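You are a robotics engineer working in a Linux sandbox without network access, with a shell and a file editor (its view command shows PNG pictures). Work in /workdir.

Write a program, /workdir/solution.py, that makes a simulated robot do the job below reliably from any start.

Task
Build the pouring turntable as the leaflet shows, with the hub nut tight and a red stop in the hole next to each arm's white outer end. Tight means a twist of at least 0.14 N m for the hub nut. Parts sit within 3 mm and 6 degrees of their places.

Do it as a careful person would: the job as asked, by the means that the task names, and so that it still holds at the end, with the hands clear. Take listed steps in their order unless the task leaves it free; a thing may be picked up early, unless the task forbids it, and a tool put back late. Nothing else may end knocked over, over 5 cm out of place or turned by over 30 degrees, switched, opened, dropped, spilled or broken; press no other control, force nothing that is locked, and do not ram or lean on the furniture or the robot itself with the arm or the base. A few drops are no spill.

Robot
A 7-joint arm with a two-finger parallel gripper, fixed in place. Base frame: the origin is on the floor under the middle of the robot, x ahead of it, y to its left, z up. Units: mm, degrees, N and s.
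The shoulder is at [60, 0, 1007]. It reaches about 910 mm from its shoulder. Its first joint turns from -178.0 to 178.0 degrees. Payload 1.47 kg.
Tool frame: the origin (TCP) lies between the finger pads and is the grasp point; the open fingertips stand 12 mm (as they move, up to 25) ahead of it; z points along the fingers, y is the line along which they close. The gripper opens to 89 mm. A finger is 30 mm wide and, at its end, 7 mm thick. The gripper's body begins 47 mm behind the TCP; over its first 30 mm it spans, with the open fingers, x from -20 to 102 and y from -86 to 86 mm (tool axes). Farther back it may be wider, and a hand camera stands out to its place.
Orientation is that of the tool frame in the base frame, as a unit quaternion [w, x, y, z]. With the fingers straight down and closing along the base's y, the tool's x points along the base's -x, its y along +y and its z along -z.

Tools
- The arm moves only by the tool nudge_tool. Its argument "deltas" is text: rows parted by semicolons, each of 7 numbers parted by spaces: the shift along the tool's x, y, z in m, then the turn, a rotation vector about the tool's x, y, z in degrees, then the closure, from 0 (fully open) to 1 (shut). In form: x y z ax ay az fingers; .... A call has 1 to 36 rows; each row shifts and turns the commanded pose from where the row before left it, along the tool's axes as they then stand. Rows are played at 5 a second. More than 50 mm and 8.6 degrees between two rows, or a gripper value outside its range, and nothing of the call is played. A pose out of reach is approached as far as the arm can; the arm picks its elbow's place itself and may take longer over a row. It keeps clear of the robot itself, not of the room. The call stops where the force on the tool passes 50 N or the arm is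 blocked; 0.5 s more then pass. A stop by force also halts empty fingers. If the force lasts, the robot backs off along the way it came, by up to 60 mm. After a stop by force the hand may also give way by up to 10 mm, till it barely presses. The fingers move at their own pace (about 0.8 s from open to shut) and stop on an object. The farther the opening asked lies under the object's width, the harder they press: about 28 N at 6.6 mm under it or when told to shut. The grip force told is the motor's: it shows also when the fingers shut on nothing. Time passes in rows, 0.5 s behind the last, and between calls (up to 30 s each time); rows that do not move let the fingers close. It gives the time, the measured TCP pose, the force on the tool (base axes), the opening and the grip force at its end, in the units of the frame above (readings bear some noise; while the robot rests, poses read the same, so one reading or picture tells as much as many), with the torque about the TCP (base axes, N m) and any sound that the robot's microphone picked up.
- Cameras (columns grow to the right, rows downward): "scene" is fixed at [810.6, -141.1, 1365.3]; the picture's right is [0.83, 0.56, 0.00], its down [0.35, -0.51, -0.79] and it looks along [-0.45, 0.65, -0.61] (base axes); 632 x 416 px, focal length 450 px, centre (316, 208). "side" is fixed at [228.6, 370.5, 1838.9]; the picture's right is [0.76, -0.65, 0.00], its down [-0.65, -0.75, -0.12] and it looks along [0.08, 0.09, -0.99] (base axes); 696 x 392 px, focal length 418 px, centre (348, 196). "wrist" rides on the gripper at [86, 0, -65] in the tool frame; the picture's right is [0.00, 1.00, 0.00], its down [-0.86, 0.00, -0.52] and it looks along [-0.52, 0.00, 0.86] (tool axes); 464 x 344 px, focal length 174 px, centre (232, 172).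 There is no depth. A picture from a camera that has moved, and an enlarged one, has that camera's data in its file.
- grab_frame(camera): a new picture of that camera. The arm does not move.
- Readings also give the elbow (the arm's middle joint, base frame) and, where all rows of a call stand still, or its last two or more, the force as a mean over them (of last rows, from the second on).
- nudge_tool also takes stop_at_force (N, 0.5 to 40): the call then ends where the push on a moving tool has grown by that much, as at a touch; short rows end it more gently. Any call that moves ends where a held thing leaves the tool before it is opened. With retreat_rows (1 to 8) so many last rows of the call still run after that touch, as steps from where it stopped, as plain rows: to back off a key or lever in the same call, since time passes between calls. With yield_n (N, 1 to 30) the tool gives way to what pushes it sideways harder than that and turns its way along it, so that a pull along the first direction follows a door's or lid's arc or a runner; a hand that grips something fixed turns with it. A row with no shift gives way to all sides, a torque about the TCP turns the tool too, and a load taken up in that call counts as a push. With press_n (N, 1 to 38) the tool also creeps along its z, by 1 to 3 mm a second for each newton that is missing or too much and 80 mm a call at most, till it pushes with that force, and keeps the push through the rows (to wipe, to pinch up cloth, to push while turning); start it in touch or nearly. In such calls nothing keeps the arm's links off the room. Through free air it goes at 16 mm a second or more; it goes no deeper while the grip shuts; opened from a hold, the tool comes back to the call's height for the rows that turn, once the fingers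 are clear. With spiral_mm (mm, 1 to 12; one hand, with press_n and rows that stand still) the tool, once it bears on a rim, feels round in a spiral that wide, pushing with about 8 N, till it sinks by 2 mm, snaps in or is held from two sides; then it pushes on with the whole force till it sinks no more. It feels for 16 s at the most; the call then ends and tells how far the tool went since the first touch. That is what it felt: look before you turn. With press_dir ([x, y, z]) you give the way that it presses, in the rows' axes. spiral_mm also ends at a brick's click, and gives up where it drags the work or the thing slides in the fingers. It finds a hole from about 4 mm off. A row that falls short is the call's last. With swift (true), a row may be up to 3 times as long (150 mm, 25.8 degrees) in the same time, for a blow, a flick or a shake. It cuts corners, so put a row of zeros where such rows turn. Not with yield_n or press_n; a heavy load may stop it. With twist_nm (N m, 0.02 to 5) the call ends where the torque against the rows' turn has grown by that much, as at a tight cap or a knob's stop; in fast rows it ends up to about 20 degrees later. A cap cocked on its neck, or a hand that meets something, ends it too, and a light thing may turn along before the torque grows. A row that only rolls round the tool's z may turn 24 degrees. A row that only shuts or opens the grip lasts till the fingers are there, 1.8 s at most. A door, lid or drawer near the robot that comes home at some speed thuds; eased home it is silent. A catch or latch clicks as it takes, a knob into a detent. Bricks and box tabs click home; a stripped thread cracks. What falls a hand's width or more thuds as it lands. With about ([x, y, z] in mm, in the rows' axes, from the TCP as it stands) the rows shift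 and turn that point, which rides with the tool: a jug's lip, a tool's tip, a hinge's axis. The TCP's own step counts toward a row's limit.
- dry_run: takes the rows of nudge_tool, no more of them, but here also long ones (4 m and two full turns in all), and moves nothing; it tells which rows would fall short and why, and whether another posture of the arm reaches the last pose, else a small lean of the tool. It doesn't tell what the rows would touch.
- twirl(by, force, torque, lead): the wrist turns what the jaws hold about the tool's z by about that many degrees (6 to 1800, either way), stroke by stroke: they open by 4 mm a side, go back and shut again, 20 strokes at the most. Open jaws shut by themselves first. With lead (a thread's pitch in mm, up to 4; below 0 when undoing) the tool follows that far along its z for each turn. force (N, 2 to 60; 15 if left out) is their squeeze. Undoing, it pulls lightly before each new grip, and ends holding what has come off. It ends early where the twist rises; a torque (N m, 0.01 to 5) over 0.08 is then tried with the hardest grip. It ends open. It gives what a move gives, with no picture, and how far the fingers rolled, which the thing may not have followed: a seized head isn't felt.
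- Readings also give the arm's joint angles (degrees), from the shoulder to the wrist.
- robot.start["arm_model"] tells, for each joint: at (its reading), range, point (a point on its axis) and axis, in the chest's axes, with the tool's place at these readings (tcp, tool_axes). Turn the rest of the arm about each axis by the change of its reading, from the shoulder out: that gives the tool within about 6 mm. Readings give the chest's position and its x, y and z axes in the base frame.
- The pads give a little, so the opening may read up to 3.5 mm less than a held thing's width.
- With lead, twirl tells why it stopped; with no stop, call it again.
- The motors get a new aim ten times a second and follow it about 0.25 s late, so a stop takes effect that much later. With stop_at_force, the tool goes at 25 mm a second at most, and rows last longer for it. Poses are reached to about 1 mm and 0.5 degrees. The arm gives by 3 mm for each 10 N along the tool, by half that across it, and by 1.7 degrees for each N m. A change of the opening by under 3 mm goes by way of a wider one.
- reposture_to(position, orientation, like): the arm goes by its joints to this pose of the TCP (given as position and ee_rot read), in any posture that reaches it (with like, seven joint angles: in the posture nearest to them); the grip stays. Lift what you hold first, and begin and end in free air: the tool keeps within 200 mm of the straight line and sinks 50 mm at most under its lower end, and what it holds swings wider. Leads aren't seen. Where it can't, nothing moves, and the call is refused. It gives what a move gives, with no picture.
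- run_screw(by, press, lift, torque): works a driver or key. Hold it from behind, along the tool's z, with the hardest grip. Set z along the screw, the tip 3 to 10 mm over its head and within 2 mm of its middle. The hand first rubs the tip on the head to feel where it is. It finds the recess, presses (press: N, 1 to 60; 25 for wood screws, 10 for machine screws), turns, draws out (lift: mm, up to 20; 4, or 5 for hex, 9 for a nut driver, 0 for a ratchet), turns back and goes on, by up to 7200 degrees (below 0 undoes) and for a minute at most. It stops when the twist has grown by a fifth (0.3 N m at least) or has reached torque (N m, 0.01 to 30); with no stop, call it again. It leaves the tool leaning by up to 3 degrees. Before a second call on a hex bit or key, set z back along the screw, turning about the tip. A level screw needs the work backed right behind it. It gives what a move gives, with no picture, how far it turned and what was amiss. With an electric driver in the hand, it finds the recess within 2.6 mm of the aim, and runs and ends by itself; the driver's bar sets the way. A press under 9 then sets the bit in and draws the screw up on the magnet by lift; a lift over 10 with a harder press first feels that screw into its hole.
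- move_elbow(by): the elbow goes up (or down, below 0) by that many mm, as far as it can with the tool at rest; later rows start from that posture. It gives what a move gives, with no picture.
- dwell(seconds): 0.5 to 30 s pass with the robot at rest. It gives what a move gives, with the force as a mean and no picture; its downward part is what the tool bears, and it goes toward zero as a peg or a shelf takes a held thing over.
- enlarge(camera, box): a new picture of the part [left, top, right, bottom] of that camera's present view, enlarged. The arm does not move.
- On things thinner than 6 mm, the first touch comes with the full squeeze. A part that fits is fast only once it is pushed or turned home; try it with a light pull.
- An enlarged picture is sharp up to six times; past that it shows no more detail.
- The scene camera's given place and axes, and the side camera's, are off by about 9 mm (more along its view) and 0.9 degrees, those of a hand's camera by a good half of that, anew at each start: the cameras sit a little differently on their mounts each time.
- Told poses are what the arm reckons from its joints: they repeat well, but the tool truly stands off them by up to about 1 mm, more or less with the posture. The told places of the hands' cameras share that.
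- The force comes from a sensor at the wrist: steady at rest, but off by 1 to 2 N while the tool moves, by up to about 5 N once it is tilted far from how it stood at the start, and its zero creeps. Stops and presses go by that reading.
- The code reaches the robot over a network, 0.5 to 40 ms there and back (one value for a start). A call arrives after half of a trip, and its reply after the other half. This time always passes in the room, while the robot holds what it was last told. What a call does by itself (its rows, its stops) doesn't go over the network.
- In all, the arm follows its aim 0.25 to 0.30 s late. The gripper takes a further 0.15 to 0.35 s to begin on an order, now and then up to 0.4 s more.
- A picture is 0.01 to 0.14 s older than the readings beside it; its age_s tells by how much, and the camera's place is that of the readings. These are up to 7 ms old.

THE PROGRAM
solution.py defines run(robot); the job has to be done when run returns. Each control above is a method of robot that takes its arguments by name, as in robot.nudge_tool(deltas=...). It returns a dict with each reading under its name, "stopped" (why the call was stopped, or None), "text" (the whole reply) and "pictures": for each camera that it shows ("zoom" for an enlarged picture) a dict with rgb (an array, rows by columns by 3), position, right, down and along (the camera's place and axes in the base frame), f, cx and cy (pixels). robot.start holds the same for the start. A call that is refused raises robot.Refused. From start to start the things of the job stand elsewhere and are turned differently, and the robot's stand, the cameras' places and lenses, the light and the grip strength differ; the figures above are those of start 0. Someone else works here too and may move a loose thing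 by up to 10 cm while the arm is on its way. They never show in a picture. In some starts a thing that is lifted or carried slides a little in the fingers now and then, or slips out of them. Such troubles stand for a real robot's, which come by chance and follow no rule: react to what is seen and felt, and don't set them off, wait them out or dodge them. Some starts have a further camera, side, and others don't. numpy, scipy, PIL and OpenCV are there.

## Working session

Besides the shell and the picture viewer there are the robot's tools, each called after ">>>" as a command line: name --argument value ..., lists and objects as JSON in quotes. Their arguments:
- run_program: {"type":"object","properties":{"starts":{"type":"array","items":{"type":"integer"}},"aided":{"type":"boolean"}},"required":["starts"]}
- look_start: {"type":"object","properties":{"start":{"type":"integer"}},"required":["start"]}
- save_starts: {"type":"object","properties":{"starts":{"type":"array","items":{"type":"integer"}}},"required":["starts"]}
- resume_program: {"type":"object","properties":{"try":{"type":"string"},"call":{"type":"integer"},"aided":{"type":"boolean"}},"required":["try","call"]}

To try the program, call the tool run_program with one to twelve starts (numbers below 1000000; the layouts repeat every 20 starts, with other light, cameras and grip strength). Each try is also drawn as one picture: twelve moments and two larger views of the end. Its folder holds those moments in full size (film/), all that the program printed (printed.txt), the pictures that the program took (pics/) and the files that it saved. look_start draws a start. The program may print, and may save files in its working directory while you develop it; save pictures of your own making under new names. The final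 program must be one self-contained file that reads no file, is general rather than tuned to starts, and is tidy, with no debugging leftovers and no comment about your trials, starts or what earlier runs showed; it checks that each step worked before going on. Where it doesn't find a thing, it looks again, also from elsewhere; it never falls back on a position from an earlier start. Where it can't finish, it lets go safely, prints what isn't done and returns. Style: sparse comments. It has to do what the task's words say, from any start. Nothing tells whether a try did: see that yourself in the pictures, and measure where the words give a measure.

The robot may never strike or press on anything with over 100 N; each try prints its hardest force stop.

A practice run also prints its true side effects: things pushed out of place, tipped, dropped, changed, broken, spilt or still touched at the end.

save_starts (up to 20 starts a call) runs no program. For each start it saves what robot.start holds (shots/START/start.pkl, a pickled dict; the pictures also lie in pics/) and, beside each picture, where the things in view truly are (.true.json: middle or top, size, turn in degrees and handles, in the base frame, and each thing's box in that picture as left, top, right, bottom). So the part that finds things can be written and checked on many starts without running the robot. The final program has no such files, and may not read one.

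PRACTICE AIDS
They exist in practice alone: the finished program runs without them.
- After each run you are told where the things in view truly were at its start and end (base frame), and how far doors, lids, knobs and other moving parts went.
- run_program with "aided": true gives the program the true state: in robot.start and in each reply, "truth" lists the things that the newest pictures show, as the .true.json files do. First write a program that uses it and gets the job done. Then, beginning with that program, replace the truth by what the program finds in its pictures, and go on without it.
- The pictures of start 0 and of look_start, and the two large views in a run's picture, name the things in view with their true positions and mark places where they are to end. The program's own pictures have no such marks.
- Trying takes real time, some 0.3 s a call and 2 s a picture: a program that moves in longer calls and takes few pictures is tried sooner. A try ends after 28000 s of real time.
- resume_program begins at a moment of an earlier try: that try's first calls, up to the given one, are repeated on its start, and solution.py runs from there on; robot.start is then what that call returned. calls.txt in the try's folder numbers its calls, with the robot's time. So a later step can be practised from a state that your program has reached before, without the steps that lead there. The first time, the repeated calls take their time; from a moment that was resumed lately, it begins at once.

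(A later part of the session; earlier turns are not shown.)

```bash
cd /workdir/dev; cat p0_head.py p1_arm.py
```

```text
"""Builds the pouring turntable, guided by the wrist camera. Units: mm, degrees, N."""
from contextlib import suppress
from functools import cached_property
from itertools import product

import cv2
import numpy as np
from scipy.ndimage import gaussian_filter1d
from scipy.spatial import cKDTree
from scipy.spatial.transform import Rotation

X, Y, Z = np.eye(3)


class Trouble(Exception):
    """A step did not work out."""


def norm(v):
    return np.linalg.norm(v, axis=-1)


def unit(v):
    return v / np.maximum(norm(v), 1e-9)[..., None]


def dot(a, b):
    return (a * b).sum(-1)


def rot(degrees):
    return cv2.Rodrigues(np.radians(np.asarray(degrees, float)))[0]


def rotvec(R):
    return Rotation.from_matrix(R).as_rotvec(degrees=True)


def heading(v):
    return np.degrees(np.arctan2(v[..., 1], v[..., 0]))


def level(yaw):
    return rot(yaw * Z)[:, 0]


def wrap(angle, period=360):
    return (angle + period / 2) % period - period / 2


def between(a, b):
    return np.degrees(np.arctan2(norm(np.cross(a, b)), dot(a, b)))


def swing(a, b):
    """The shortest turn that takes direction a to b."""
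    axis = np.cross(a, b)
    if norm(axis) < 1e-9:
        axis = np.cross(a, X if abs(a[0]) < 0.9 else Y)
    return rot(unit(axis) * between(a, b))


class Pose:
    """A place and an orientation, or an array of them."""

    def __init__(self, p, R=np.eye(3)):
        self.p, self.R = np.array(p, float), R

    @staticmethod
    def stack(poses):
        return Pose([pose.p for pose in poses], np.array([pose.R for pose in poses]))

    def __getitem__(self, index):
        return Pose(self.p[index], self.R[index])

    def __matmul__(self, other):
        return Pose(self.p + dot(self.R, other.p[..., None, :]), self.R @ other.R)

    def __call__(self, points):
        return points @ self.R.swapaxes(-1, -2) + (self.p if self.p.ndim == 1 else self.p[..., None, :])

    def __add__(self, shift):
        return Pose(self.p + shift, self.R)

    @property
    def inv(self):
        back = self.R.swapaxes(-1, -2)
        return Pose(-dot(back, self.p[..., None, :]), back)

    @property
    def flat(self):
        return Pose(self.p.reshape(-1, 3), self.R.reshape(-1, 3, 3))

    @property
    def axis(self):
        return self.R[..., 2]


def turned_about(point, R):
    return Pose(point - R @ point, R)


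def alike(a, b, distance, angle):
    return norm(a.p - b.p) < distance and norm(rotvec(a.R.T @ b.R)) < angle


# ---------------------------------------------------------------- the arm

SHOULDER = np.array([60.0, 0.0, 1007.0])
UPPER_ARM, FOREARM, FOREARM_BEND, WRIST_SIDE, WRIST_BACK = 297.7, 351.2, 12.75, 76.0, 247.0
STRETCH = 641.0
MAX_OPENING = 89.0
SHORT = "out of reach"
CAMERA = Pose([86.3, 0.0, -64.8], np.array([[0, -0.856, -0.517], [1, 0, 0], [0, -0.517, 0.856]]))


def bearing(p):
    return heading(p - SHOULDER)


def tool_turn(yaw, tilt=0.0):
    """Fingers down with the camera towards yaw, then tilted to point that way."""
    return rot(yaw * Z) @ rot(-tilt * Y) @ np.diag([1.0, -1.0, -1.0])


def fingertip(opening):
    return np.sqrt(55 ** 2 - (opening / 2 - 9) ** 2) - 30.0


def hand_boxes(opening):
    """The hand as boxes (low corner, high corner) in the tool frame, with y mirrored."""
    w, tip = opening / 2, fingertip(opening)
    return np.array([
        [[-15.5, w, tip - 11], [15.5, w + 7, tip]],
        [[-15.5, w, tip - 38], [15.5, w + 13, tip - 11]],
        [[-19, max(0, w - 10), -47], [19, w + 18, tip - 38]],
        [[-8, w, -47], [8, w + 32, tip - 44]],
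        [[-8, w, -80], [8, w + 52, tip - 58]],
        [[-30, 0, -100], [30, 54, -47]],
        [[-58, 0, -125], [-30, 20, -82]],
        [[73, 0, -104], [113, 22, -67]],
        [[-40, 0, -290], [75, 54, -100]]])


def corners(low, high):
    """The corners of a box of the hand and of its mirror image."""
    return np.array(list(product(*zip([low[0], -high[1], low[2]], high))))


def posture(tool):
    """Shoulder-to-wrist distance and the last three joint angles, with the elbow up."""
    z, back = tool.axis, tool.p - WRIST_BACK * tool.axis - SHOULDER
    fore = unit(back)
    for _ in range(5):
        side = unit(fore - dot(fore, z)[..., None] * z)
        wrist = back - WRIST_SIDE * side
        reach, out = norm(wrist), unit(wrist * [1, 1, 0])
        bend = np.arccos(np.clip((FOREARM ** 2 + reach ** 2 - UPPER_ARM ** 2) / (2 * FOREARM * reach), -1, 1))
        pitch = (np.arcsin(wrist[..., 2] / reach) - bend - np.radians(FOREARM_BEND))[..., None]
        fore = np.cos(pitch) * out + np.sin(pitch) * Z
    under = np.sin(pitch) * out - np.cos(pitch) * Z
    roll = np.degrees(np.arctan2(dot(z, np.cross(fore, under)), dot(z, under)))
    return reach, roll, between(fore, z), -heading((side[..., None] * tool.R).sum(-2))


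def strain(tool):
    """0 for an easy pose, 1 and more for one that the arm should not be asked for."""
    reach, roll, bend, twist = posture(tool)
    return np.max([0 * reach, (reach - STRETCH + 20) / 20, (abs(roll) - 60) / 45, (30 - bend) / 15,
                   (bend - 120) / 35, (abs(twist) - 120) / 50], 0)


def pulled_in(tool):
    for _ in range(4):
        excess = posture(tool)[0] - STRETCH
        if excess > 0:
            tool = tool + -(excess + 0.5) * level(bearing(tool.p))
    return tool


def raised(tool, height):
    return tool + max(0, height - tool.p[2]) * Z


def line(start, goal, step=45.0):
    turn = rotvec(start.R.T @ goal.R)
    n = int(max(norm(goal.p - start.p) / step, norm(turn) / 8)) + 1
    return [Pose(start.p + (goal.p - start.p) * t, start.R @ rot(turn * t)) for t in np.arange(1, n + 1) / n]


class Arm:
    """Moves the tool; every move is reckoned from the measured pose."""

    def __init__(self, robot):
        self.robot, self.closure = robot, 0.0
        self.read(robot.start)

    def read(self, reply):
        w, x, y, z = reply["ee_rot"]
        self.tool = Pose(reply["position"], Rotation.from_quat([x, y, z, w]).as_matrix())
        self.force = np.array(reply["contact_force"], float)
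        self.opening, self.joints = reply["opening"], reply["joint angles"]
        return reply

    def play(self, poses, rest=0, **options):
        """Plays one row for each pose and tells why that was cut short, if it was."""
        poses = [self.tool, *poses]
        poses += poses[-1:] * rest
        steps = [a.inv @ b for a, b in zip(poses, poses[1:])]
        rows = [" ".join("%.6f" % v for v in (*step.p / 1000, *rotvec(step.R), self.closure)) for step in steps]
        for k in range(0, len(rows), 36):
            reply = self.read(self.robot.nudge_tool(deltas=";".join(rows[k:k + 36]), **options))
            if reply["stopped"] or SHORT in reply["text"]:
                return reply["stopped"] or SHORT
        return None

    def move(self, goal, step=45.0, rest=1, **options):
        return self.play(line(self.tool, goal, step), rest, **options)

    def sweep(self, goal, bend, step):
        """Rows along a bent line to goal that turn the hand the way its last joint allows."""
        def parts(pose):
            yaw = heading((swing(pose.axis, -Z) @ pose.R)[:, 0])
            return rotvec(tool_turn(yaw).T @ pose.R), wrap(yaw - bearing(pose.p))

        start = self.tool
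        (lean0, yaw0), (lean1, yaw1) = parts(start), parts(goal)
        yaw0 = wrap(yaw0 + self.joints[6]) - self.joints[6]
        twist = posture(goal)[3]
        yaw1 = wrap(yaw1 + twist) - twist

        def pose_at(t):
            p = start.p + (goal.p - start.p) * t
            return Pose(p, tool_turn(bearing(p) + yaw0 + (yaw1 - yaw0) * t) @ rot(lean0 + (lean1 - lean0) * t))

        turn = np.hypot(bearing(goal.p) - bearing(start.p) + yaw1 - yaw0, norm(lean1 - lean0))
        n = int(max(norm(goal.p - start.p) / step, turn / 7)) + 1
        way = [start, *(pulled_in(bend(pose_at(t))) for t in np.linspace(0, 1, n + 1)), goal]
        return [pose for a, b in zip(way, way[1:]) if not alike(a, b, 0.01, 0.01) for pose in line(a, b, step + 9)]

    def keep_posture(self):
        """Brings the elbow back up; if it drifts aside, the first joint runs into its end."""
        if abs(self.joints[2]) > 15:
            self.read(self.robot.move_elbow(by=200))
            note("elbow", np.array(self.joints))
        if abs(self.joints[2]) > 100:
            self.move(pulled_in(raised(self.tool, SHOULDER[2] - 40)))
            x, y, z, w = Rotation.from_matrix(self.tool.R).as_quat()
            like = [bearing(self.tool.p), 20, 0, 80, 0, 70, posture(self.tool)[3]]
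            self.read(self.robot.reposture_to(position=self.tool.p.tolist(), orientation=[w, x, y, z],
                                              like=[float(angle) for angle in like]))
            note("REPOSTURE", np.array(self.joints))

    def travel(self, goal, bend, step):
        """Goes to goal on the way that bend makes of the straight one."""
        for _ in range(3):
            self.keep_posture()
            stopped = self.play(self.sweep(goal, bend, step), rest=2)
            if not stopped and not alike(self.tool, goal, 2.5, 1.2):
                stopped = self.move(goal, rest=2)
            if stopped != SHORT:
                break
        return stopped

    def set_opening(self, opening):
        self.closure = float(np.clip(1 - opening / MAX_OPENING, 0, 1))

    def grip(self, opening):
        self.set_opening(opening)
        self.play([], rest=2)
```

```bash
cd /workdir/dev; cat p2_view.py p3_fit.py
```

```text
# ---------------------------------------------------------------- pictures

class Camera:
    """The wrist camera, with what has been learnt of its mount and colour cast."""

    def __init__(self, robot, arm):
        self.robot, self.arm = robot, arm
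        self.mount, self.gain = Pose([0, 0, 0]), np.ones(3, np.float32)
        first = robot.start["pictures"]["wrist"]
        self.f, self.size = first["f"], np.array(first["rgb"].shape[1::-1], float)

    def take(self, target=None, radius=0.0):
        """A picture; with a target, enlarged to so many mm round it."""
        if target is None:
            return View(self, self.robot.grab_frame(camera="wrist")["pictures"]["wrist"])
        q = (self.arm.tool @ CAMERA @ self.mount).inv(target)
        q[2] = max(q[2], 1.0)
        half = self.size / 2 * np.clip(2 * self.f * radius * norm(q) / q[2] ** 2 / self.size[1], 1 / 6, 1)
        mid = np.clip(self.size / 2 + self.f * q[:2] / q[2], half, self.size - half)
        box = [int(round(v)) for v in (*(mid - half), *(mid + half))]
        return View(self, self.robot.enlarge(camera="wrist", box=box)["pictures"]["zoom"])


class View:
    def __init__(self, camera, picture):
        self.camera, self.opening, self.reading = camera, camera.arm.opening, camera.arm.tool
        self.rgb = picture["rgb"].astype(np.float32)
        u, _, vt = np.linalg.svd(np.column_stack([picture[k] for k in ("right", "down", "along")]))
        self.told = Pose(picture["position"], u @ vt)
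        self.tool = self.told @ CAMERA.inv
        self.f, self.centre = picture["f"], np.array([picture["cx"], picture["cy"]]) - 0.5

    @property
    def pose(self):
        return self.told @ self.camera.mount

    def pixels(self, points):
        q = self.pose.inv(points)
        return self.centre + self.f * q[..., :2] / np.maximum(q[..., 2:], 1.0)

    def at_height(self, points, z):
        """Where the lines of sight through points meet the height z."""
        eye = self.pose.p
        return eye + (points - eye) * (z - eye[2]) / (points[..., 2:] - eye[2])

    def margin(self, uv):
        return np.minimum(uv, np.array(self.rgb.shape[1::-1]) - 1 - uv).min(-1)

    def sample(self, uv):
        uv = uv.astype(np.float32)
        return cv2.remap(self.rgb, uv[..., 0], uv[..., 1], cv2.INTER_LINEAR,
                         borderMode=cv2.BORDER_REPLICATE) * self.camera.gain

    def command(self, tool):
        """What to ask of the arm so that the tool, as this picture reckons it, comes to a pose."""
        return Pose(self.reading.p + tool.p - self.tool.p, tool.R @ self.tool.R.T @ self.reading.R)

    def shows(self, points, front=()):
        """Which points lie in the picture, and neither behind a finger nor behind a part in front."""
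        eye, ends, uv = self.tool.inv(self.pose.p), self.tool.inv(points), self.pixels(points)
        seen = self.margin(uv) > 3
        for part in front:
            hull = cv2.convexHull(self.pixels(part.body).astype(np.float32))[:, 0]
            side = unit(np.roll(hull, -1, 0) - hull)
            seen &= ((uv[:, None] - hull) * side[:, ::-1] * [1, -1]).sum(2).max(1) > 4
        for side in ([1, 1, 1], [1, -1, 1]):
            for low, high in hand_boxes(self.opening)[:6]:
                t = (np.array([low - [1, 0.3, 1], high + 1])[:, None] - eye * side) / ((ends - eye) * side + 1e-9)
                seen &= t.min(0).max(1) > np.minimum(t.max(0).min(1), 1)
        return seen


def grid(frame, low, high, cell):
    """Points in the xy plane of a frame; x grows along the rows."""
    y, x = np.mgrid[low[1]:high[1]:cell, low[0]:high[0]:cell]
    return frame(np.stack([x, y, 0 * x], -1))


def colours_at(views, points):
    """Colours on a grid, blended from pictures that were taken from one place, and where they are known."""
    colours, weights = 0, 1e-6
    for view in views:
        uv = view.pixels(points)
        weight = view.margin(uv).clip(0, 30)[..., None] * view.f ** 3 / 1e6
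        colours, weights = colours + weight * view.sample(uv), weights + weight
    return (colours / weights).astype(np.float32), weights[..., 0] > 0.01


def hue_mask(colours, hue, spread, pale, deep):
    h, s, v = np.moveaxis(cv2.cvtColor(colours, cv2.COLOR_RGB2HSV), -1, 0)
    return (np.clip(2 - abs(wrap(h - hue)) / spread * 1.3, 0, 1) * np.clip(np.minimum(s - pale, deep - s) / 0.08, 0, 1)
            * (v > 18)).astype(np.float32)


def ring_mean(image, inner, outer, cell):
    n = int(outer / cell)
    r = np.hypot(*np.mgrid[-n:n + 1, -n:n + 1]) * cell
    kernel = ((r >= inner) & (r <= outer)).astype(np.float32)
    return cv2.filter2D(image, -1, kernel / kernel.sum())


def peaks(score, least, apart, most):
    score, found = score.astype(np.float32), []
    while score.max() > least and len(found) < most:
        found.append(np.unravel_index(score.argmax(), score.shape))
        cv2.circle(score, (int(found[-1][1]), int(found[-1][0])), int(apart), -9, -1)
    return found


# ---------------------------------------------------------------- outlines and their fit
# An outline is rows of (point, tangent, tone). The tone is the colour step that is expected from
# the tangent's right to its left; zeros take any edge.

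BLUR = 0.3  # pixels by which a whole outline may seem too wide
ANY, BRIGHT = np.zeros(3), unit(np.ones(3))
RED, YELLOW = unit(np.array([2.0, -1, -1])), unit(np.array([1.0, 0.3, -1.3]))


def circle(centre, radius, n, tone=ANY):
    a = np.arange(n) * 2 * np.pi / n
    out = np.column_stack([np.cos(a), np.sin(a), 0 * a])
    return np.hstack([centre + radius * out, np.cross(Z, out), np.tile(tone, (n, 1))])


def segment(a, b, n, tone=ANY):
    a, b = np.array(a, float), np.array(b, float)
    t = (np.arange(n)[:, None] + 0.5) / n
    return np.hstack([a + t * (b - a), np.tile([*unit(b - a), *tone], (n, 1))])


def moved(outline, pose):
    return np.hstack([pose(outline[:, :3]), outline[:, 3:6] @ pose.R.T, outline[:, 6:]])


def silhouette(profile, eye, tone):
    """The outer contour of a turned body; profile is (radius, z) from bottom to top."""
    radii, heights = np.array(profile, float).T
    corners = np.array([(0, heights[0]), *profile, (0, heights[-1])], float)
    normals = unit(np.diff(corners, axis=0)[:, ::-1] * [1, -1])
    rows = []
    for k, (r, z) in enumerate(profile):
        ring = circle(z * Z, r, int(min(12 + 4 * r, 120)), tone)
        out, sight = np.cross(ring[:, 3:6], Z), eye - ring[:, :3]
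        below, above = (((n[0] * out + n[1] * Z) * sight).sum(1) > 0 for n in normals[k:k + 2])
        ring[below, 3:6] *= -1
        rows.append(ring[below != above])
        nr, nz = normals[k + 1]
        cos = (r - nz * (eye[2] - z) / nr) / (np.hypot(*eye[:2]) + 1e-6) if nr > 0.1 else 2
        if abs(cos) < 1:
            for sign in (1, -1):
                out = level(heading(eye) + sign * np.degrees(np.arccos(cos)))
                a, b = (c[0] * out + c[1] * Z for c in corners[k + 1:k + 3][::sign])
                rows.append(segment(a, b, int(norm(np.cross(b - a, unit(eye - a))) / 1.2) + 1, tone))
    rows = np.vstack(rows)
    if len(profile) < 3:
        return rows
    ray = rows[:, None, :3] + np.arange(-36, 37, 1.5)[:, None] * unit(eye - rows[:, :3])[:, None]
    body = np.interp(ray[..., 2], heights + 1e-3 * np.arange(len(radii)), radii, left=0, right=0)
    return rows[(np.hypot(ray[..., 0], ray[..., 1]) > body - 0.2).all(1)]


def box_edges(low, high, eye, tone):
    """The edges of a box that face the eye; tone is that of its outer contour."""
    ends, rows = np.array([low, high], float), []
    for k in range(3):
        i, j = (k + 1) % 3, (k + 2) % 3
        for m, n in np.ndindex(2, 2):
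            a, b = ends.copy()
            a[i], a[j] = b[i], b[j] = ends[m, i], ends[n, j]
            faces = [(eye[i] - a[i]) * (m - 0.5) > 0, (eye[j] - a[j]) * (n - 0.5) > 0]
            if np.cross(b - a, ends.mean(0) - a) @ (eye - a) < 0:
                a, b = b, a
            if any(faces):
                rows.append(segment(a, b, int(norm(b - a) / 3), ANY if all(faces) else tone))
    return np.vstack(rows)


def edge_steps(view, outline, span):
    """The strength of the edge across each outline point, at offsets of up to span pixels."""
    uv = view.pixels(outline[:, :3])
    along = unit(view.pixels(outline[:, :3] + 0.1 * outline[:, 3:6]) - uv)
    across = along[:, ::-1] * [1, -1]
    offsets = np.arange(-round(span) - 2, round(span) + 2.1, 0.5)
    strip = uv[:, None] + offsets[:, None] * across[:, None]
    colours = sum(view.sample(strip + k * along[:, None]) for k in (-1.5, 0, 1.5)) / 3
    step = 2 * gaussian_filter1d(colours, 1.5, axis=1, order=1)
    tone = outline[:, None, 6:]
    return uv, across, offsets, np.where(tone.any(2), (step * tone).sum(2), np.linalg.norm(step, axis=2))


def edge_score(kind, pose, view):
    outline = moved(kind.outline(pose.inv(view.pose.p))[::2], pose)
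    return (edge_steps(view, outline, 2)[3].max(1).clip(0, 8) * view.shows(outline[:, :3])).sum()


def best_turn(kind, pose, views, turns):
    """The pose, turned about its axis so that its outline lies on the strongest edges."""
    poses = (pose @ Pose(0 * Z, rot(turn * Z)) for turn in turns)
    return max(poses, key=lambda pose: sum(edge_score(kind, pose, view) for view in views))


def find_edges(view, outline, span):
    """For each outline point the nearby edge: its pixel, its normal and a weight."""
    uv, across, offsets, step = edge_steps(view, outline, span)
    peak = (step >= np.roll(step, 1, 1)) & (step >= np.roll(step, -1, 1)) & (abs(offsets) <= span)
    k = np.argmax(peak * np.sqrt(step.clip(0)) * np.exp(-0.5 * (offsets / span) ** 2), 1).clip(1, len(offsets) - 2)
    a, b, c = (step[np.arange(len(k)), k + d] for d in (-1, 0, 1))
    offset = offsets[k] + (0.25 * (a - c) / np.minimum(a - 2 * b + c, -1e-6)).clip(-0.5, 0.5)
    weight = peak[np.arange(len(k)), k] * np.clip((b - 1.2) / 3, 0, 1)
    return uv + offset[:, None] * across, across, weight


def solve(misfit, x, weight, scale, slack):
    """Robust least squares with a Gaussian prior; edge errors count as partly shared."""
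    r, stiffness = misfit(x), 1 / np.square(slack)
    J = np.column_stack([(misfit(x + d) - r) / 0.01 for d in 0.01 * np.eye(len(x))])
    step = np.zeros(len(x))
    for _ in range(5):
        w = weight / (1 + ((r + J @ step) / scale) ** 2)
        w *= 300 / max(w.sum(), 30) / max(1.0, scale)
        step = -np.linalg.solve((J.T * w) @ J + np.diag(stiffness), (J.T * w) @ r + stiffness * x)
    return x + step


def fit(kind, guess, views, slack, axes=np.eye(3), spans=(4, 2.5, 1.5, 0.8, 0.5), front=()):
    """The pose near guess that matches the pictures, and the share of the outline that does.

    slack is how far the guess may be off, along and then about the axes; parts in front hide it."""
    pivot = guess(kind.middle)

    def pose_at(x):
        R = rot(axes @ x[3:6]) @ guess.R
        return Pose(pivot + axes @ x[:3] - R @ kind.middle, R)

    x, share = np.zeros(7), 0.0
    for span in spans:
        pose, found = pose_at(x), []
        for view in views:
            outline = kind.outline(pose.inv(view.pose.p))
            outline = outline[view.shows(pose(outline[:, :3]), front)]
            pixels = max(2.0, span * view.f / max(norm(view.pose.p - pivot), 50))
            if len(outline) > 8:
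                found.append((view, outline[:, :3], *find_edges(view, moved(outline, pose), pixels)))
        if not found:
            return guess, 0.0

        def misfit(x):
            at = pose_at(x)
            return np.concatenate([((v.pixels(at(p)) - uv) * n).sum(1) for v, p, uv, n, _ in found]) + x[6]

        weight = np.concatenate([f[-1] for f in found])
        x = solve(misfit, x, weight, pixels / 4, (*slack, BLUR))
        share = float((weight * (abs(misfit(x)) < max(0.7, pixels / 2.5))).sum() / max(len(weight), 40))
    return pose_at(x), share


def finger_edges(opening):
    w, tip = opening / 2, fingertip(opening)
    lines = [((13.3, w + 2, tip), (13.3, w + 5.5, tip), 8), ((-11, w, tip - 1.5), (11, w, tip - 1.5), 25),
             ((-14.4, w, tip - 28), (-14.4, w, tip - 5), 25), ((15, w + 7.25, tip - 1), (15, w + 7.25, tip - 8), 12)]
    left = [segment(b, a, n, -BRIGHT) for a, b, n in lines]
    return np.vstack(left + [segment(a * (1 - 2 * Y), b * (1 - 2 * Y), n, -BRIGHT) for a, b, n in lines])


def calibrate(camera, base_views, finger_views, base):
    """Finds the camera's true mount, and the base, from views of the base's plate and of the fingers."""
    def place(x):
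        camera.mount = Pose(x[3:6], rot(x[6:]))
        return ([circle(base + x[:3], PLATE_RADIUS, 120, BRIGHT)] * len(base_views)
                + [moved(finger_edges(view.opening), view.tool) for view in finger_views])

    x = np.zeros(9)
    for k, span in enumerate((16, 10, 6, 4, 4, 3, 3)):
        views = base_views + finger_views * (k > 3)
        found = [find_edges(view, outline, span) for view, outline in zip(views, place(x))]
        weight = np.concatenate([f[2] * (view.shows(outline[:, :3]) if view in base_views else 1)
                                 for view, outline, f in zip(views, place(x), found)])

        def misfit(x):
            return np.concatenate([((view.pixels(outline[:, :3]) - uv) * n).sum(1)
                                   for view, outline, (uv, n, _) in zip(views, place(x), found)])

        x = solve(misfit, x, weight, span / 4, [50, 50, 50, 8, 8, 8, 1, 1, 1])
    return base + x[:3], float((weight * (abs(misfit(x)) < 1.5)).sum() / max(weight.sum(), 80 * len(base_views)))
```

```bash
cd /workdir/dev; cat p4_parts.py
```

```text
# ---------------------------------------------------------------- the parts
# A part's origin is the middle of its underside. Heights on the spindle count from the base's plate.

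PLATE_RADIUS, PLATE_HEIGHT, SPINDLE_TOP = 84.0, 20.0, 60.0
BOARD_LOW, BOARD_HIGH, BOARD_THICKNESS = np.array([-439.5, -189.7]), np.array([439.5, 149.8]), 11.0
CELL, RELEASE = 1.5, 7.0
PROPPED = [0 * Z] + [tilt * level(a + tilt) for tilt in (15, 32) for a in range(0, 360, 45)]


def turned(profile, gap=3.5):
    """Points on a turned body whose profile is (radius, z) from bottom to top."""
    corners, rings = np.array([*profile, (0, profile[-1][1])], float), []
    for a, b in zip(corners, corners[1:]):
        for r, z in np.linspace(a, b, int(norm(b - a) / gap) + 1, endpoint=False):
            rings.append(circle(z * Z, r, int(2 * np.pi * r / gap) + 3)[:, :3])
    return np.vstack(rings)


def block(low, high, gap=3.5, top=True):
    """Points on the sides and the top of a box."""
    axes = [np.linspace(a, b, int((b - a) / gap) + 2) for a, b in zip(low, high)]
    points = np.stack(np.meshgrid(*axes), -1).reshape(-1, 3)
    return points[(points == high)[:, :2 + top].any(1) | (points == low)[:, :2].any(1)]


class Kind:
    """How a part looks, how the pads may lie on its patch (x, z), and how it goes home."""
    turns, least_score, least_share, slack = (0,), 0.5, 0.45, (6, 6, 0.05, 1, 1, 5)
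    tilts, shifts, leans, bite = (0, 10, 20, 30, 40), (0, -5, -10), (0,), 2
    rolls = seat_rolls = range(0, 360, 10)
    round, rests, props, rises, drop, sink, touch = False, [0 * Y], (), (0,), 0.0, 2.0, 3

    def mask(self, colours):
        return hue_mask(colours, *self.hue)

    def scores(self, colours):
        """How well the part, at each of its turns, matches a view from above."""
        mask, n = self.mask(colours), int(self.radius / CELL) + 6
        y, x = np.mgrid[-n:n + 1, -n:n + 1] * CELL
        if mask.max() < 0.5:
            return 0 * mask[None]
        scores = []
        for turn in self.turns:
            inside = self.covers(*np.moveaxis(np.stack([x, y, x], -1) @ rot(turn * Z), -1, 0)[:2]).astype(np.uint8)
            near, far = (cv2.dilate(inside, np.ones((3, 3), np.uint8), iterations=k) for k in (2, 4))
            kernel = inside / inside.sum() - 0.7 * (far - near) / (far - near).sum()
            scores.append(cv2.filter2D(mask, -1, kernel))
        return np.array(scores)

    def covers(self, x, y):
        return np.hypot(x, y) < self.radius

    def guesses(self, pose, views):
        return [pose]

    @cached_property
    def grip(self):
        return np.mean(self.patch, 0)[1] * Z

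    @cached_property
    def holds(self):
        """Poses of the tool on the part, before any roll, and their costs."""
        patch, tip = np.array([(x, 0, z) for x, z in self.patch]), fingertip(self.width)
        choices = np.array(list(product(self.tilts, self.shifts, (0, 1.5, 3, 4.5, 6, 7.5, 9, 12))))
        tools = Pose.stack([Pose(self.grip, tool_turn(0, tilt)) @ Pose([-shift, 0, depth - tip])
                            for tilt, shift, depth in choices])
        q = tools.inv(patch)
        cover = (np.minimum(15 - abs(q[..., 0]), tip - q[..., 2]) / self.bite).clip(0, 1).sum(1)
        cover /= cover.max()
        return tools[cover > 0.25], (2.5 * (1 - cover) ** 2 + 0.006 * abs(choices[:, 1]))[cover > 0.25]

    def turned_by(self, rolls):
        return Pose.stack([turned_about(self.grip, rot(roll * Z) @ rot(-lean * Y)) for roll in rolls for lean in self.leans])


class Base(Kind):
    name, middle = "base", 0 * Z
    body = turned([(92, -PLATE_HEIGHT), (92, 0), (6, 0), (6, 50), (4, 50), (4, SPINDLE_TOP)], 4.5)

    def outline(self, eye):
        return circle(0 * Z, PLATE_RADIUS, 120, BRIGHT)


class Cage(Kind):
    name, count, hue, turns = "cage", 1, (186, 25, 0.25, 2), range(0, 60, 5)
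    radius, seen_at, middle, width, entry, touch = 82, 8, 11 * Z, 32, 60, 9
    rings, props = [68 * level(a) for a in range(0, 360, 60)], PROPPED
    patch = [(0, z) for z in np.arange(6, 16.1, 1)]
    body = np.vstack([turned([(16, 0), (16, 16)])] + [turned([(13.4, 0), (13.4, 11)]) + c for c in rings]
                     + [block((16, -4, 5), (55, 4, 5.5)) @ rot(a * Z) for a in range(0, 360, 60)])

    def covers(self, x, y):
        a = np.radians(wrap(np.degrees(np.arctan2(y, x)), 60))
        x, y = np.hypot(x, y) * [np.cos(a), np.sin(a)]
        return (np.hypot(x, y) < 16) | ((abs(y) < 4) & (x < 56)) | (abs(np.hypot(x - 68, y) - 11.5) < 3)

    def outline(self, eye):
        rows = [circle(16 * Z, 6.4, 30, -BRIGHT), circle(16 * Z, 16, 40)]
        for c in self.rings:
            rows += [moved(silhouette([(13.4, 0), (13.4, 11)], eye - c, -RED)[::2], Pose(c)), circle(c + 11 * Z, 10.1, 20)]
        return np.vstack(rows)


class Ball(Kind):
    name, count, least_share, round = "ball", 6, 0.4, True
    radius, seen_at, middle, width, entry, drop, sink = 9.5, 9.5, 9.5 * Z, 19, 6, 8.0, 0.0
    tilts, shifts, leans, bite, rises = (0,), (0, -4, 4, -7, 7, -9, 9), range(-24, 25, 8), 7, (0, 3, 6)
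    patch = [(0, 9.5)]
    slack = (4, 4, 0.05, 0.01, 0.01, 0.01)
    body = turned([(9.5 * np.sin(a), 9.5 - 9.5 * np.cos(a)) for a in np.linspace(0.1, 3, 9)])

    def scores(self, colours):
        """A ball is grey, with a glint that outshines it all round."""
        sharp, soft = (cv2.GaussianBlur(np.log(colours.mean(2) + 15), (0, 0), blur) for blur in (0.7, 1.1))
        rim = np.max([np.roll(soft, np.round(3 * level(a)[:2]).astype(int), (0, 1)) for a in range(0, 360, 30)], 0)
        tinted = ring_mean(hue_mask(colours, 0, 999, 0.2, 2), 0, 7, CELL)
        return (0.12 + 2 * (sharp - rim) - tinted)[None]

    def guesses(self, pose, views):
        return [pose] + [pose + 4 * level(a) for a in range(0, 360, 60)]

    def outline(self, eye):
        sight = eye - self.middle
        sine = self.radius / norm(sight)
        rim = circle(self.radius * sine * Z, self.radius * np.sqrt(1 - sine ** 2), 48)
        return moved(rim, Pose(self.middle, swing(Z, unit(sight))))

    def in_ring(self, centre, views):
        """A ball in one of the cage's rings hides the far side of that ring."""
        rim = np.vstack([circle(centre + z * Z, r, 72)[:, :3] for r, z in ((12.4, 11), (11.6, 11), (10.8, 11), (10.1, 9.5))])
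        ball, teal = centre + self.middle - rim, []
        for view in views:
            sight = unit(view.pose.p - rim)
            behind = rim[(norm(np.cross(sight, ball)) < 8.6) & (dot(sight, ball) > 0) & view.shows(rim)]
            if len(behind):
                teal += list(CAGE.mask(view.sample(view.pixels(behind)[None]))[0])
        if not teal or 0.2 < np.mean(teal) < 0.8: note("  ring", len(teal), float(np.mean(teal or [9])))
        return len(teal) > 3 and bool(np.mean(teal) < 0.45)


class Platter(Kind):
    name, count, hue = "platter", 1, (39, 9, 0.18, 0.6)
    radius, seen_at, middle, width, entry, touch = 95, 6, 8 * Z, 32, 41, 9
    seat_rolls, props = range(0, 360, 90), PROPPED
    pins = [r * level(a) for a in range(0, 360, 90) for r in (44, 74)]
    patch = [(0, z) for z in np.arange(10, 30.1, 2)]
    body = np.vstack([turned([(95, 0), (95, 8)], 6), turned([(16, 8), (16, 30)])]
                     + [turned([(3, 8), (3, 19)]) + c for c in pins])

    def outline(self, eye):
        pins = [moved(silhouette([(3, 8), (3, 17.5)], eye - c, -unit(YELLOW + BRIGHT)), Pose(c)) for c in self.pins]
        return np.vstack([silhouette([(95, 0), (95, 8)], eye, YELLOW), circle(30 * Z, 6.35, 30, -BRIGHT),
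                          circle(30 * Z, 16, 40), *pins])

    def guesses(self, pose, views):
        pose = fit(self, pose, views, (6, 6, 0.05, 0.1, 0.1, 0.01), spans=(6, 3, 1.5))[0]
        turns = np.arange(0, 90, 1.0)
        posts = np.array([[rot(turn * Z) @ (c + z * Z) for c in self.pins for z in (10, 14, 18)] for turn in turns])
        wood = sum(self.mask(view.sample(view.pixels(pose(posts)))).mean(1) for view in views)
        dark = sum(np.log(view.sample(view.pixels(pose(posts))) + 10).mean((1, 2)) for view in views)
        return [pose @ Pose([0, 0, 0], rot(turns[gaussian_filter1d(wood + dark, 1, mode="wrap").argmin()] * Z))]


class Turned(Kind):
    """A round part, which may stand, lean or lie."""
    round, tilts, shifts = True, range(-120, 121, 10), (0, -5, 5, -10, 10)

    def tilted(self, pose, view, tilt, step):
        """Poses with this tilt that rest on the same ground as pose, and are seen at the same place."""
        rise = -((self.body - self.middle) @ rot(tilt * Y)[2]).min()
        middle = view.at_height(pose(self.seen_at * Z), pose.p[2] + rise)
        turns = (rot(yaw * Z) @ rot(tilt * Y) for yaw in range(0, 360 if tilt % 180 else 1, step))
        return [Pose(middle - R @ self.middle, R) for R in turns]


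class Nut(Turned):
    name, count, hue, least_score = "hub nut", 1, (42, 14, 0.42, 2), 0.35
    tilts, rests = range(-180, 180, 10), [0 * Y, 90 * Y]
    radius, seen_at, middle, width, entry, drop = 14.5, 15, 11.3 * Z, 30, 4, 6.5
    profile = [(9, 0), (9, 5.3), (14.5, 5.3), (14.5, 17.3)]
    patch = [(0, z) for z in np.arange(5.3, 17.4, 1)]
    slack = (6, 6, 5, 15, 15, 15)
    body = turned([(9, 0), (9, 5), (15, 5.3), (15, 17.3)])

    def mask(self, colours):
        glare = hue_mask(colours, 56, 12, 0.2, 2) * (colours[..., 1] > 215)
        return np.maximum(super().mask(colours), glare)

    def outline(self, eye):
        rows = [silhouette(self.profile, eye, YELLOW)]
        for radius, z in (self.profile[-1], self.profile[0]):
            if (eye[2] - z) * np.sign(z - 1) > 0.15 * norm(eye):
                rows += [circle(z * Z, radius, 50), circle(z * Z, 4.2, 40)]
        return np.vstack(rows)

    def guesses(self, pose, views):
        return [guess for tilt in (0, 35, 65, 90, 180) for guess in self.tilted(pose, views[0], tilt, 45)]


class Beam(Kind):
    """One of the turntable's arms; x points to its white end."""
    name, count, hue, turns = "arm", 4, (21, 9, 0.24, 0.66), range(0, 180, 6)
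    rolls, seat_rolls = (0, 180), (0,)
    tilts, shifts = (*range(-32, 33, 8), -44, 44, -56, 56), (0, -10, 10, -25, 25, -40, 40, -55, 55, -70, 70)
    radius, seen_at, middle, width, entry, sink, touch = 54, 10, 7 * Z, 24, 11, 1.0, 4
    holes = [(-39, 3.3), (-9, 3.3), (17, 4.3), (40, 4.3)]
    patch = [(x, z) for x in np.arange(-50, 51, 4) for z in (1, 4, 7, 10, 13)]
    grip = np.array([-18.0, 0, 7])
    slack, props = (6, 6, 4, 3, 5, 5), list(product((0, 45, 90, -45), (0, 20, -20), (0,)))
    flip = turned_about(middle, rot(180 * X))
    body = block((-52, -12, 0), (52, 12, 14))

    def covers(self, x, y):
        return (abs(x) < 49) & (abs(y) < 12)

    def outline(self, eye):
        if eye[2] < 7:
            return moved(self.outline(self.flip(eye)), self.flip)
        rows, side = [box_edges((-52, -12, 0), (52, 12, 14), eye, ANY)], np.copysign(1, eye[1])
        if eye[2] > 14 + 0.25 * norm(eye):
            rows += [segment((46.5, 12, 14), (46.5, -12, 14), 16, BRIGHT)]
            rows += [circle(np.array([x, 0, 14]), r, 20, -BRIGHT) for x, r in self.holes]
        if abs(eye[1]) > 12 + 0.5 * norm(eye):
            rows += [segment((46.5, 12 * side, 7 - 7 * side), (46.5, 12 * side, 7 + 7 * side), 10, BRIGHT)]
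        return np.vstack(rows)

    def guesses(self, pose, views):
        return [pose @ Pose([3, 0, 0]), pose @ Pose([-3, 0, 0], rot(180 * Z))]


class Edgewise(Beam):
    """An arm on its narrow side. It is set down aslant, and so falls flat."""
    width, grip, rests = 14, 13 * Z, [45 * X, -45 * X]
    patch = [(x, z) for x in np.arange(-50, 51, 4) for z in (6, 9, 12, 15, 18)]

    @cached_property
    def holds(self):
        tools, costs = Beam.holds.func(self)
        sides = Pose.stack([turned_about(self.middle, rot(turn * X)) for turn in (90, -90)])
        return (sides[:, None] @ tools).flat, np.tile(costs, 2)


class Stop(Turned):
    name, count, hue, rests = "stop", 4, (1, 11, 0.45, 2), [90 * Y, 0 * Y]
    radius, seen_at, middle, width, entry, drop, sink = 8, 18, 23 * Z, 16, 10, 2.0, 0.0
    profile = [(2.5, 0), (4, 2.5), (4, 12), (8, 12), (8, 32.5), (6.5, 34)]
    patch = [(0, z) for z in np.arange(12, 32.1, 2)]
    slack = (4, 4, 4, 12, 12, 12)
    body = turned(profile, 2.5)

    def outline(self, eye):
        top = circle(34 * Z, 6.5, 20)
        return np.vstack([silhouette(self.profile, eye, RED), top[:20 * int(eye[2] > 60)]])

    def guesses(self, pose, views):
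        """For each likely tilt, the poses that cover the most red."""
        pin, head = turned([(2, 1), (2, 10)], 2.5), turned([(6.5, 13), (6.5, 33)], 4.5)
        best = []
        for tilt in (0, 50, 90):
            poses = self.tilted(pose, views[0], tilt, 15)
            red = sum(self.mask(view.sample(view.pixels(np.array([p(points) for p in poses])))).mean(1)
                      for view in views for points in (pin, head, head))
            best += [poses[k] for k in np.argsort(-red)[:2]]
        return best


class Holder(Kind):
    name, count, hue, turns, least_score = "holder", 4, (37, 9, 0.18, 0.55), range(0, 90, 15), 0.65
    radius, seen_at, middle = 19, 12, 7 * Z
    slack = (6, 6, 0.5, 0.1, 0.1, 5)
    body = block((-13, -13, 0), (13, 13, 14))

    def covers(self, x, y):
        return (np.maximum(abs(x), abs(y)) < 13) & (np.hypot(x, y) > 8)

    def outline(self, eye):
        return box_edges((-13, -13, 0), (13, 13, 14), eye, YELLOW)


CAGE, BALL, PLATTER, NUT, BEAM, STOP, HOLDER = KINDS = Cage(), Ball(), Platter(), Nut(), Beam(), Stop(), Holder()


class Part:
    def __init__(self, kind, pose, share=1.0):
        if kind.round:
            pose = Pose(pose.p, swing(Z, pose.axis) @ rot(heading(pose.axis) * Z))
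        if kind is BEAM and pose.axis[2] < 0:
            pose = pose @ kind.flip
        self.kind, self.pose, self.share = kind, pose, share

    @property
    def middle(self):
        return self.pose(self.kind.middle)

    @property
    def body(self):
        return self.pose(self.kind.body)


class Seat(Part):
    """Where a part belongs on its parent; the root is the cage or the platter that it turns with."""

    def __init__(self, kind, parent, offset):
        self.kind, self.parent, self.offset, self.filled = kind, parent, offset, False
        self.root = parent.root if parent and parent.parent else self

    @property
    def pose(self):
        return self.parent.pose @ self.offset if self.parent else self.offset

    @property
    def goal(self):
        """Where the part is let go."""
        return self.pose + self.kind.drop * Z


class Deck(Platter):
    """The platter with the arms that are on it."""

    def __init__(self, arms):
        self.arms = arms

    def outline(self, eye):
        rows = super().outline(eye)
        for arm in self.arms:
            rows = rows[~BEAM.covers(*arm.inv(rows[:, :3]).T[:2]) & (norm(rows[:, :2]) > 20)]
        return np.vstack([rows] + [moved(BEAM.outline(arm.inv(eye)), arm) for arm in self.arms])


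class Board(Kind):
    """The board under the base; its frame has the origin below the spindle and y towards the leaflet."""
    middle = 0 * Z

    def outline(self, eye):
        edges = box_edges((*BOARD_LOW, -BOARD_THICKNESS), (*BOARD_HIGH, 0), eye, -BRIGHT)
        return edges[edges[:, 6:].any(1)][::2]


BOARD, BASE, EDGEWISE = Board(), Base(), Edgewise()
```

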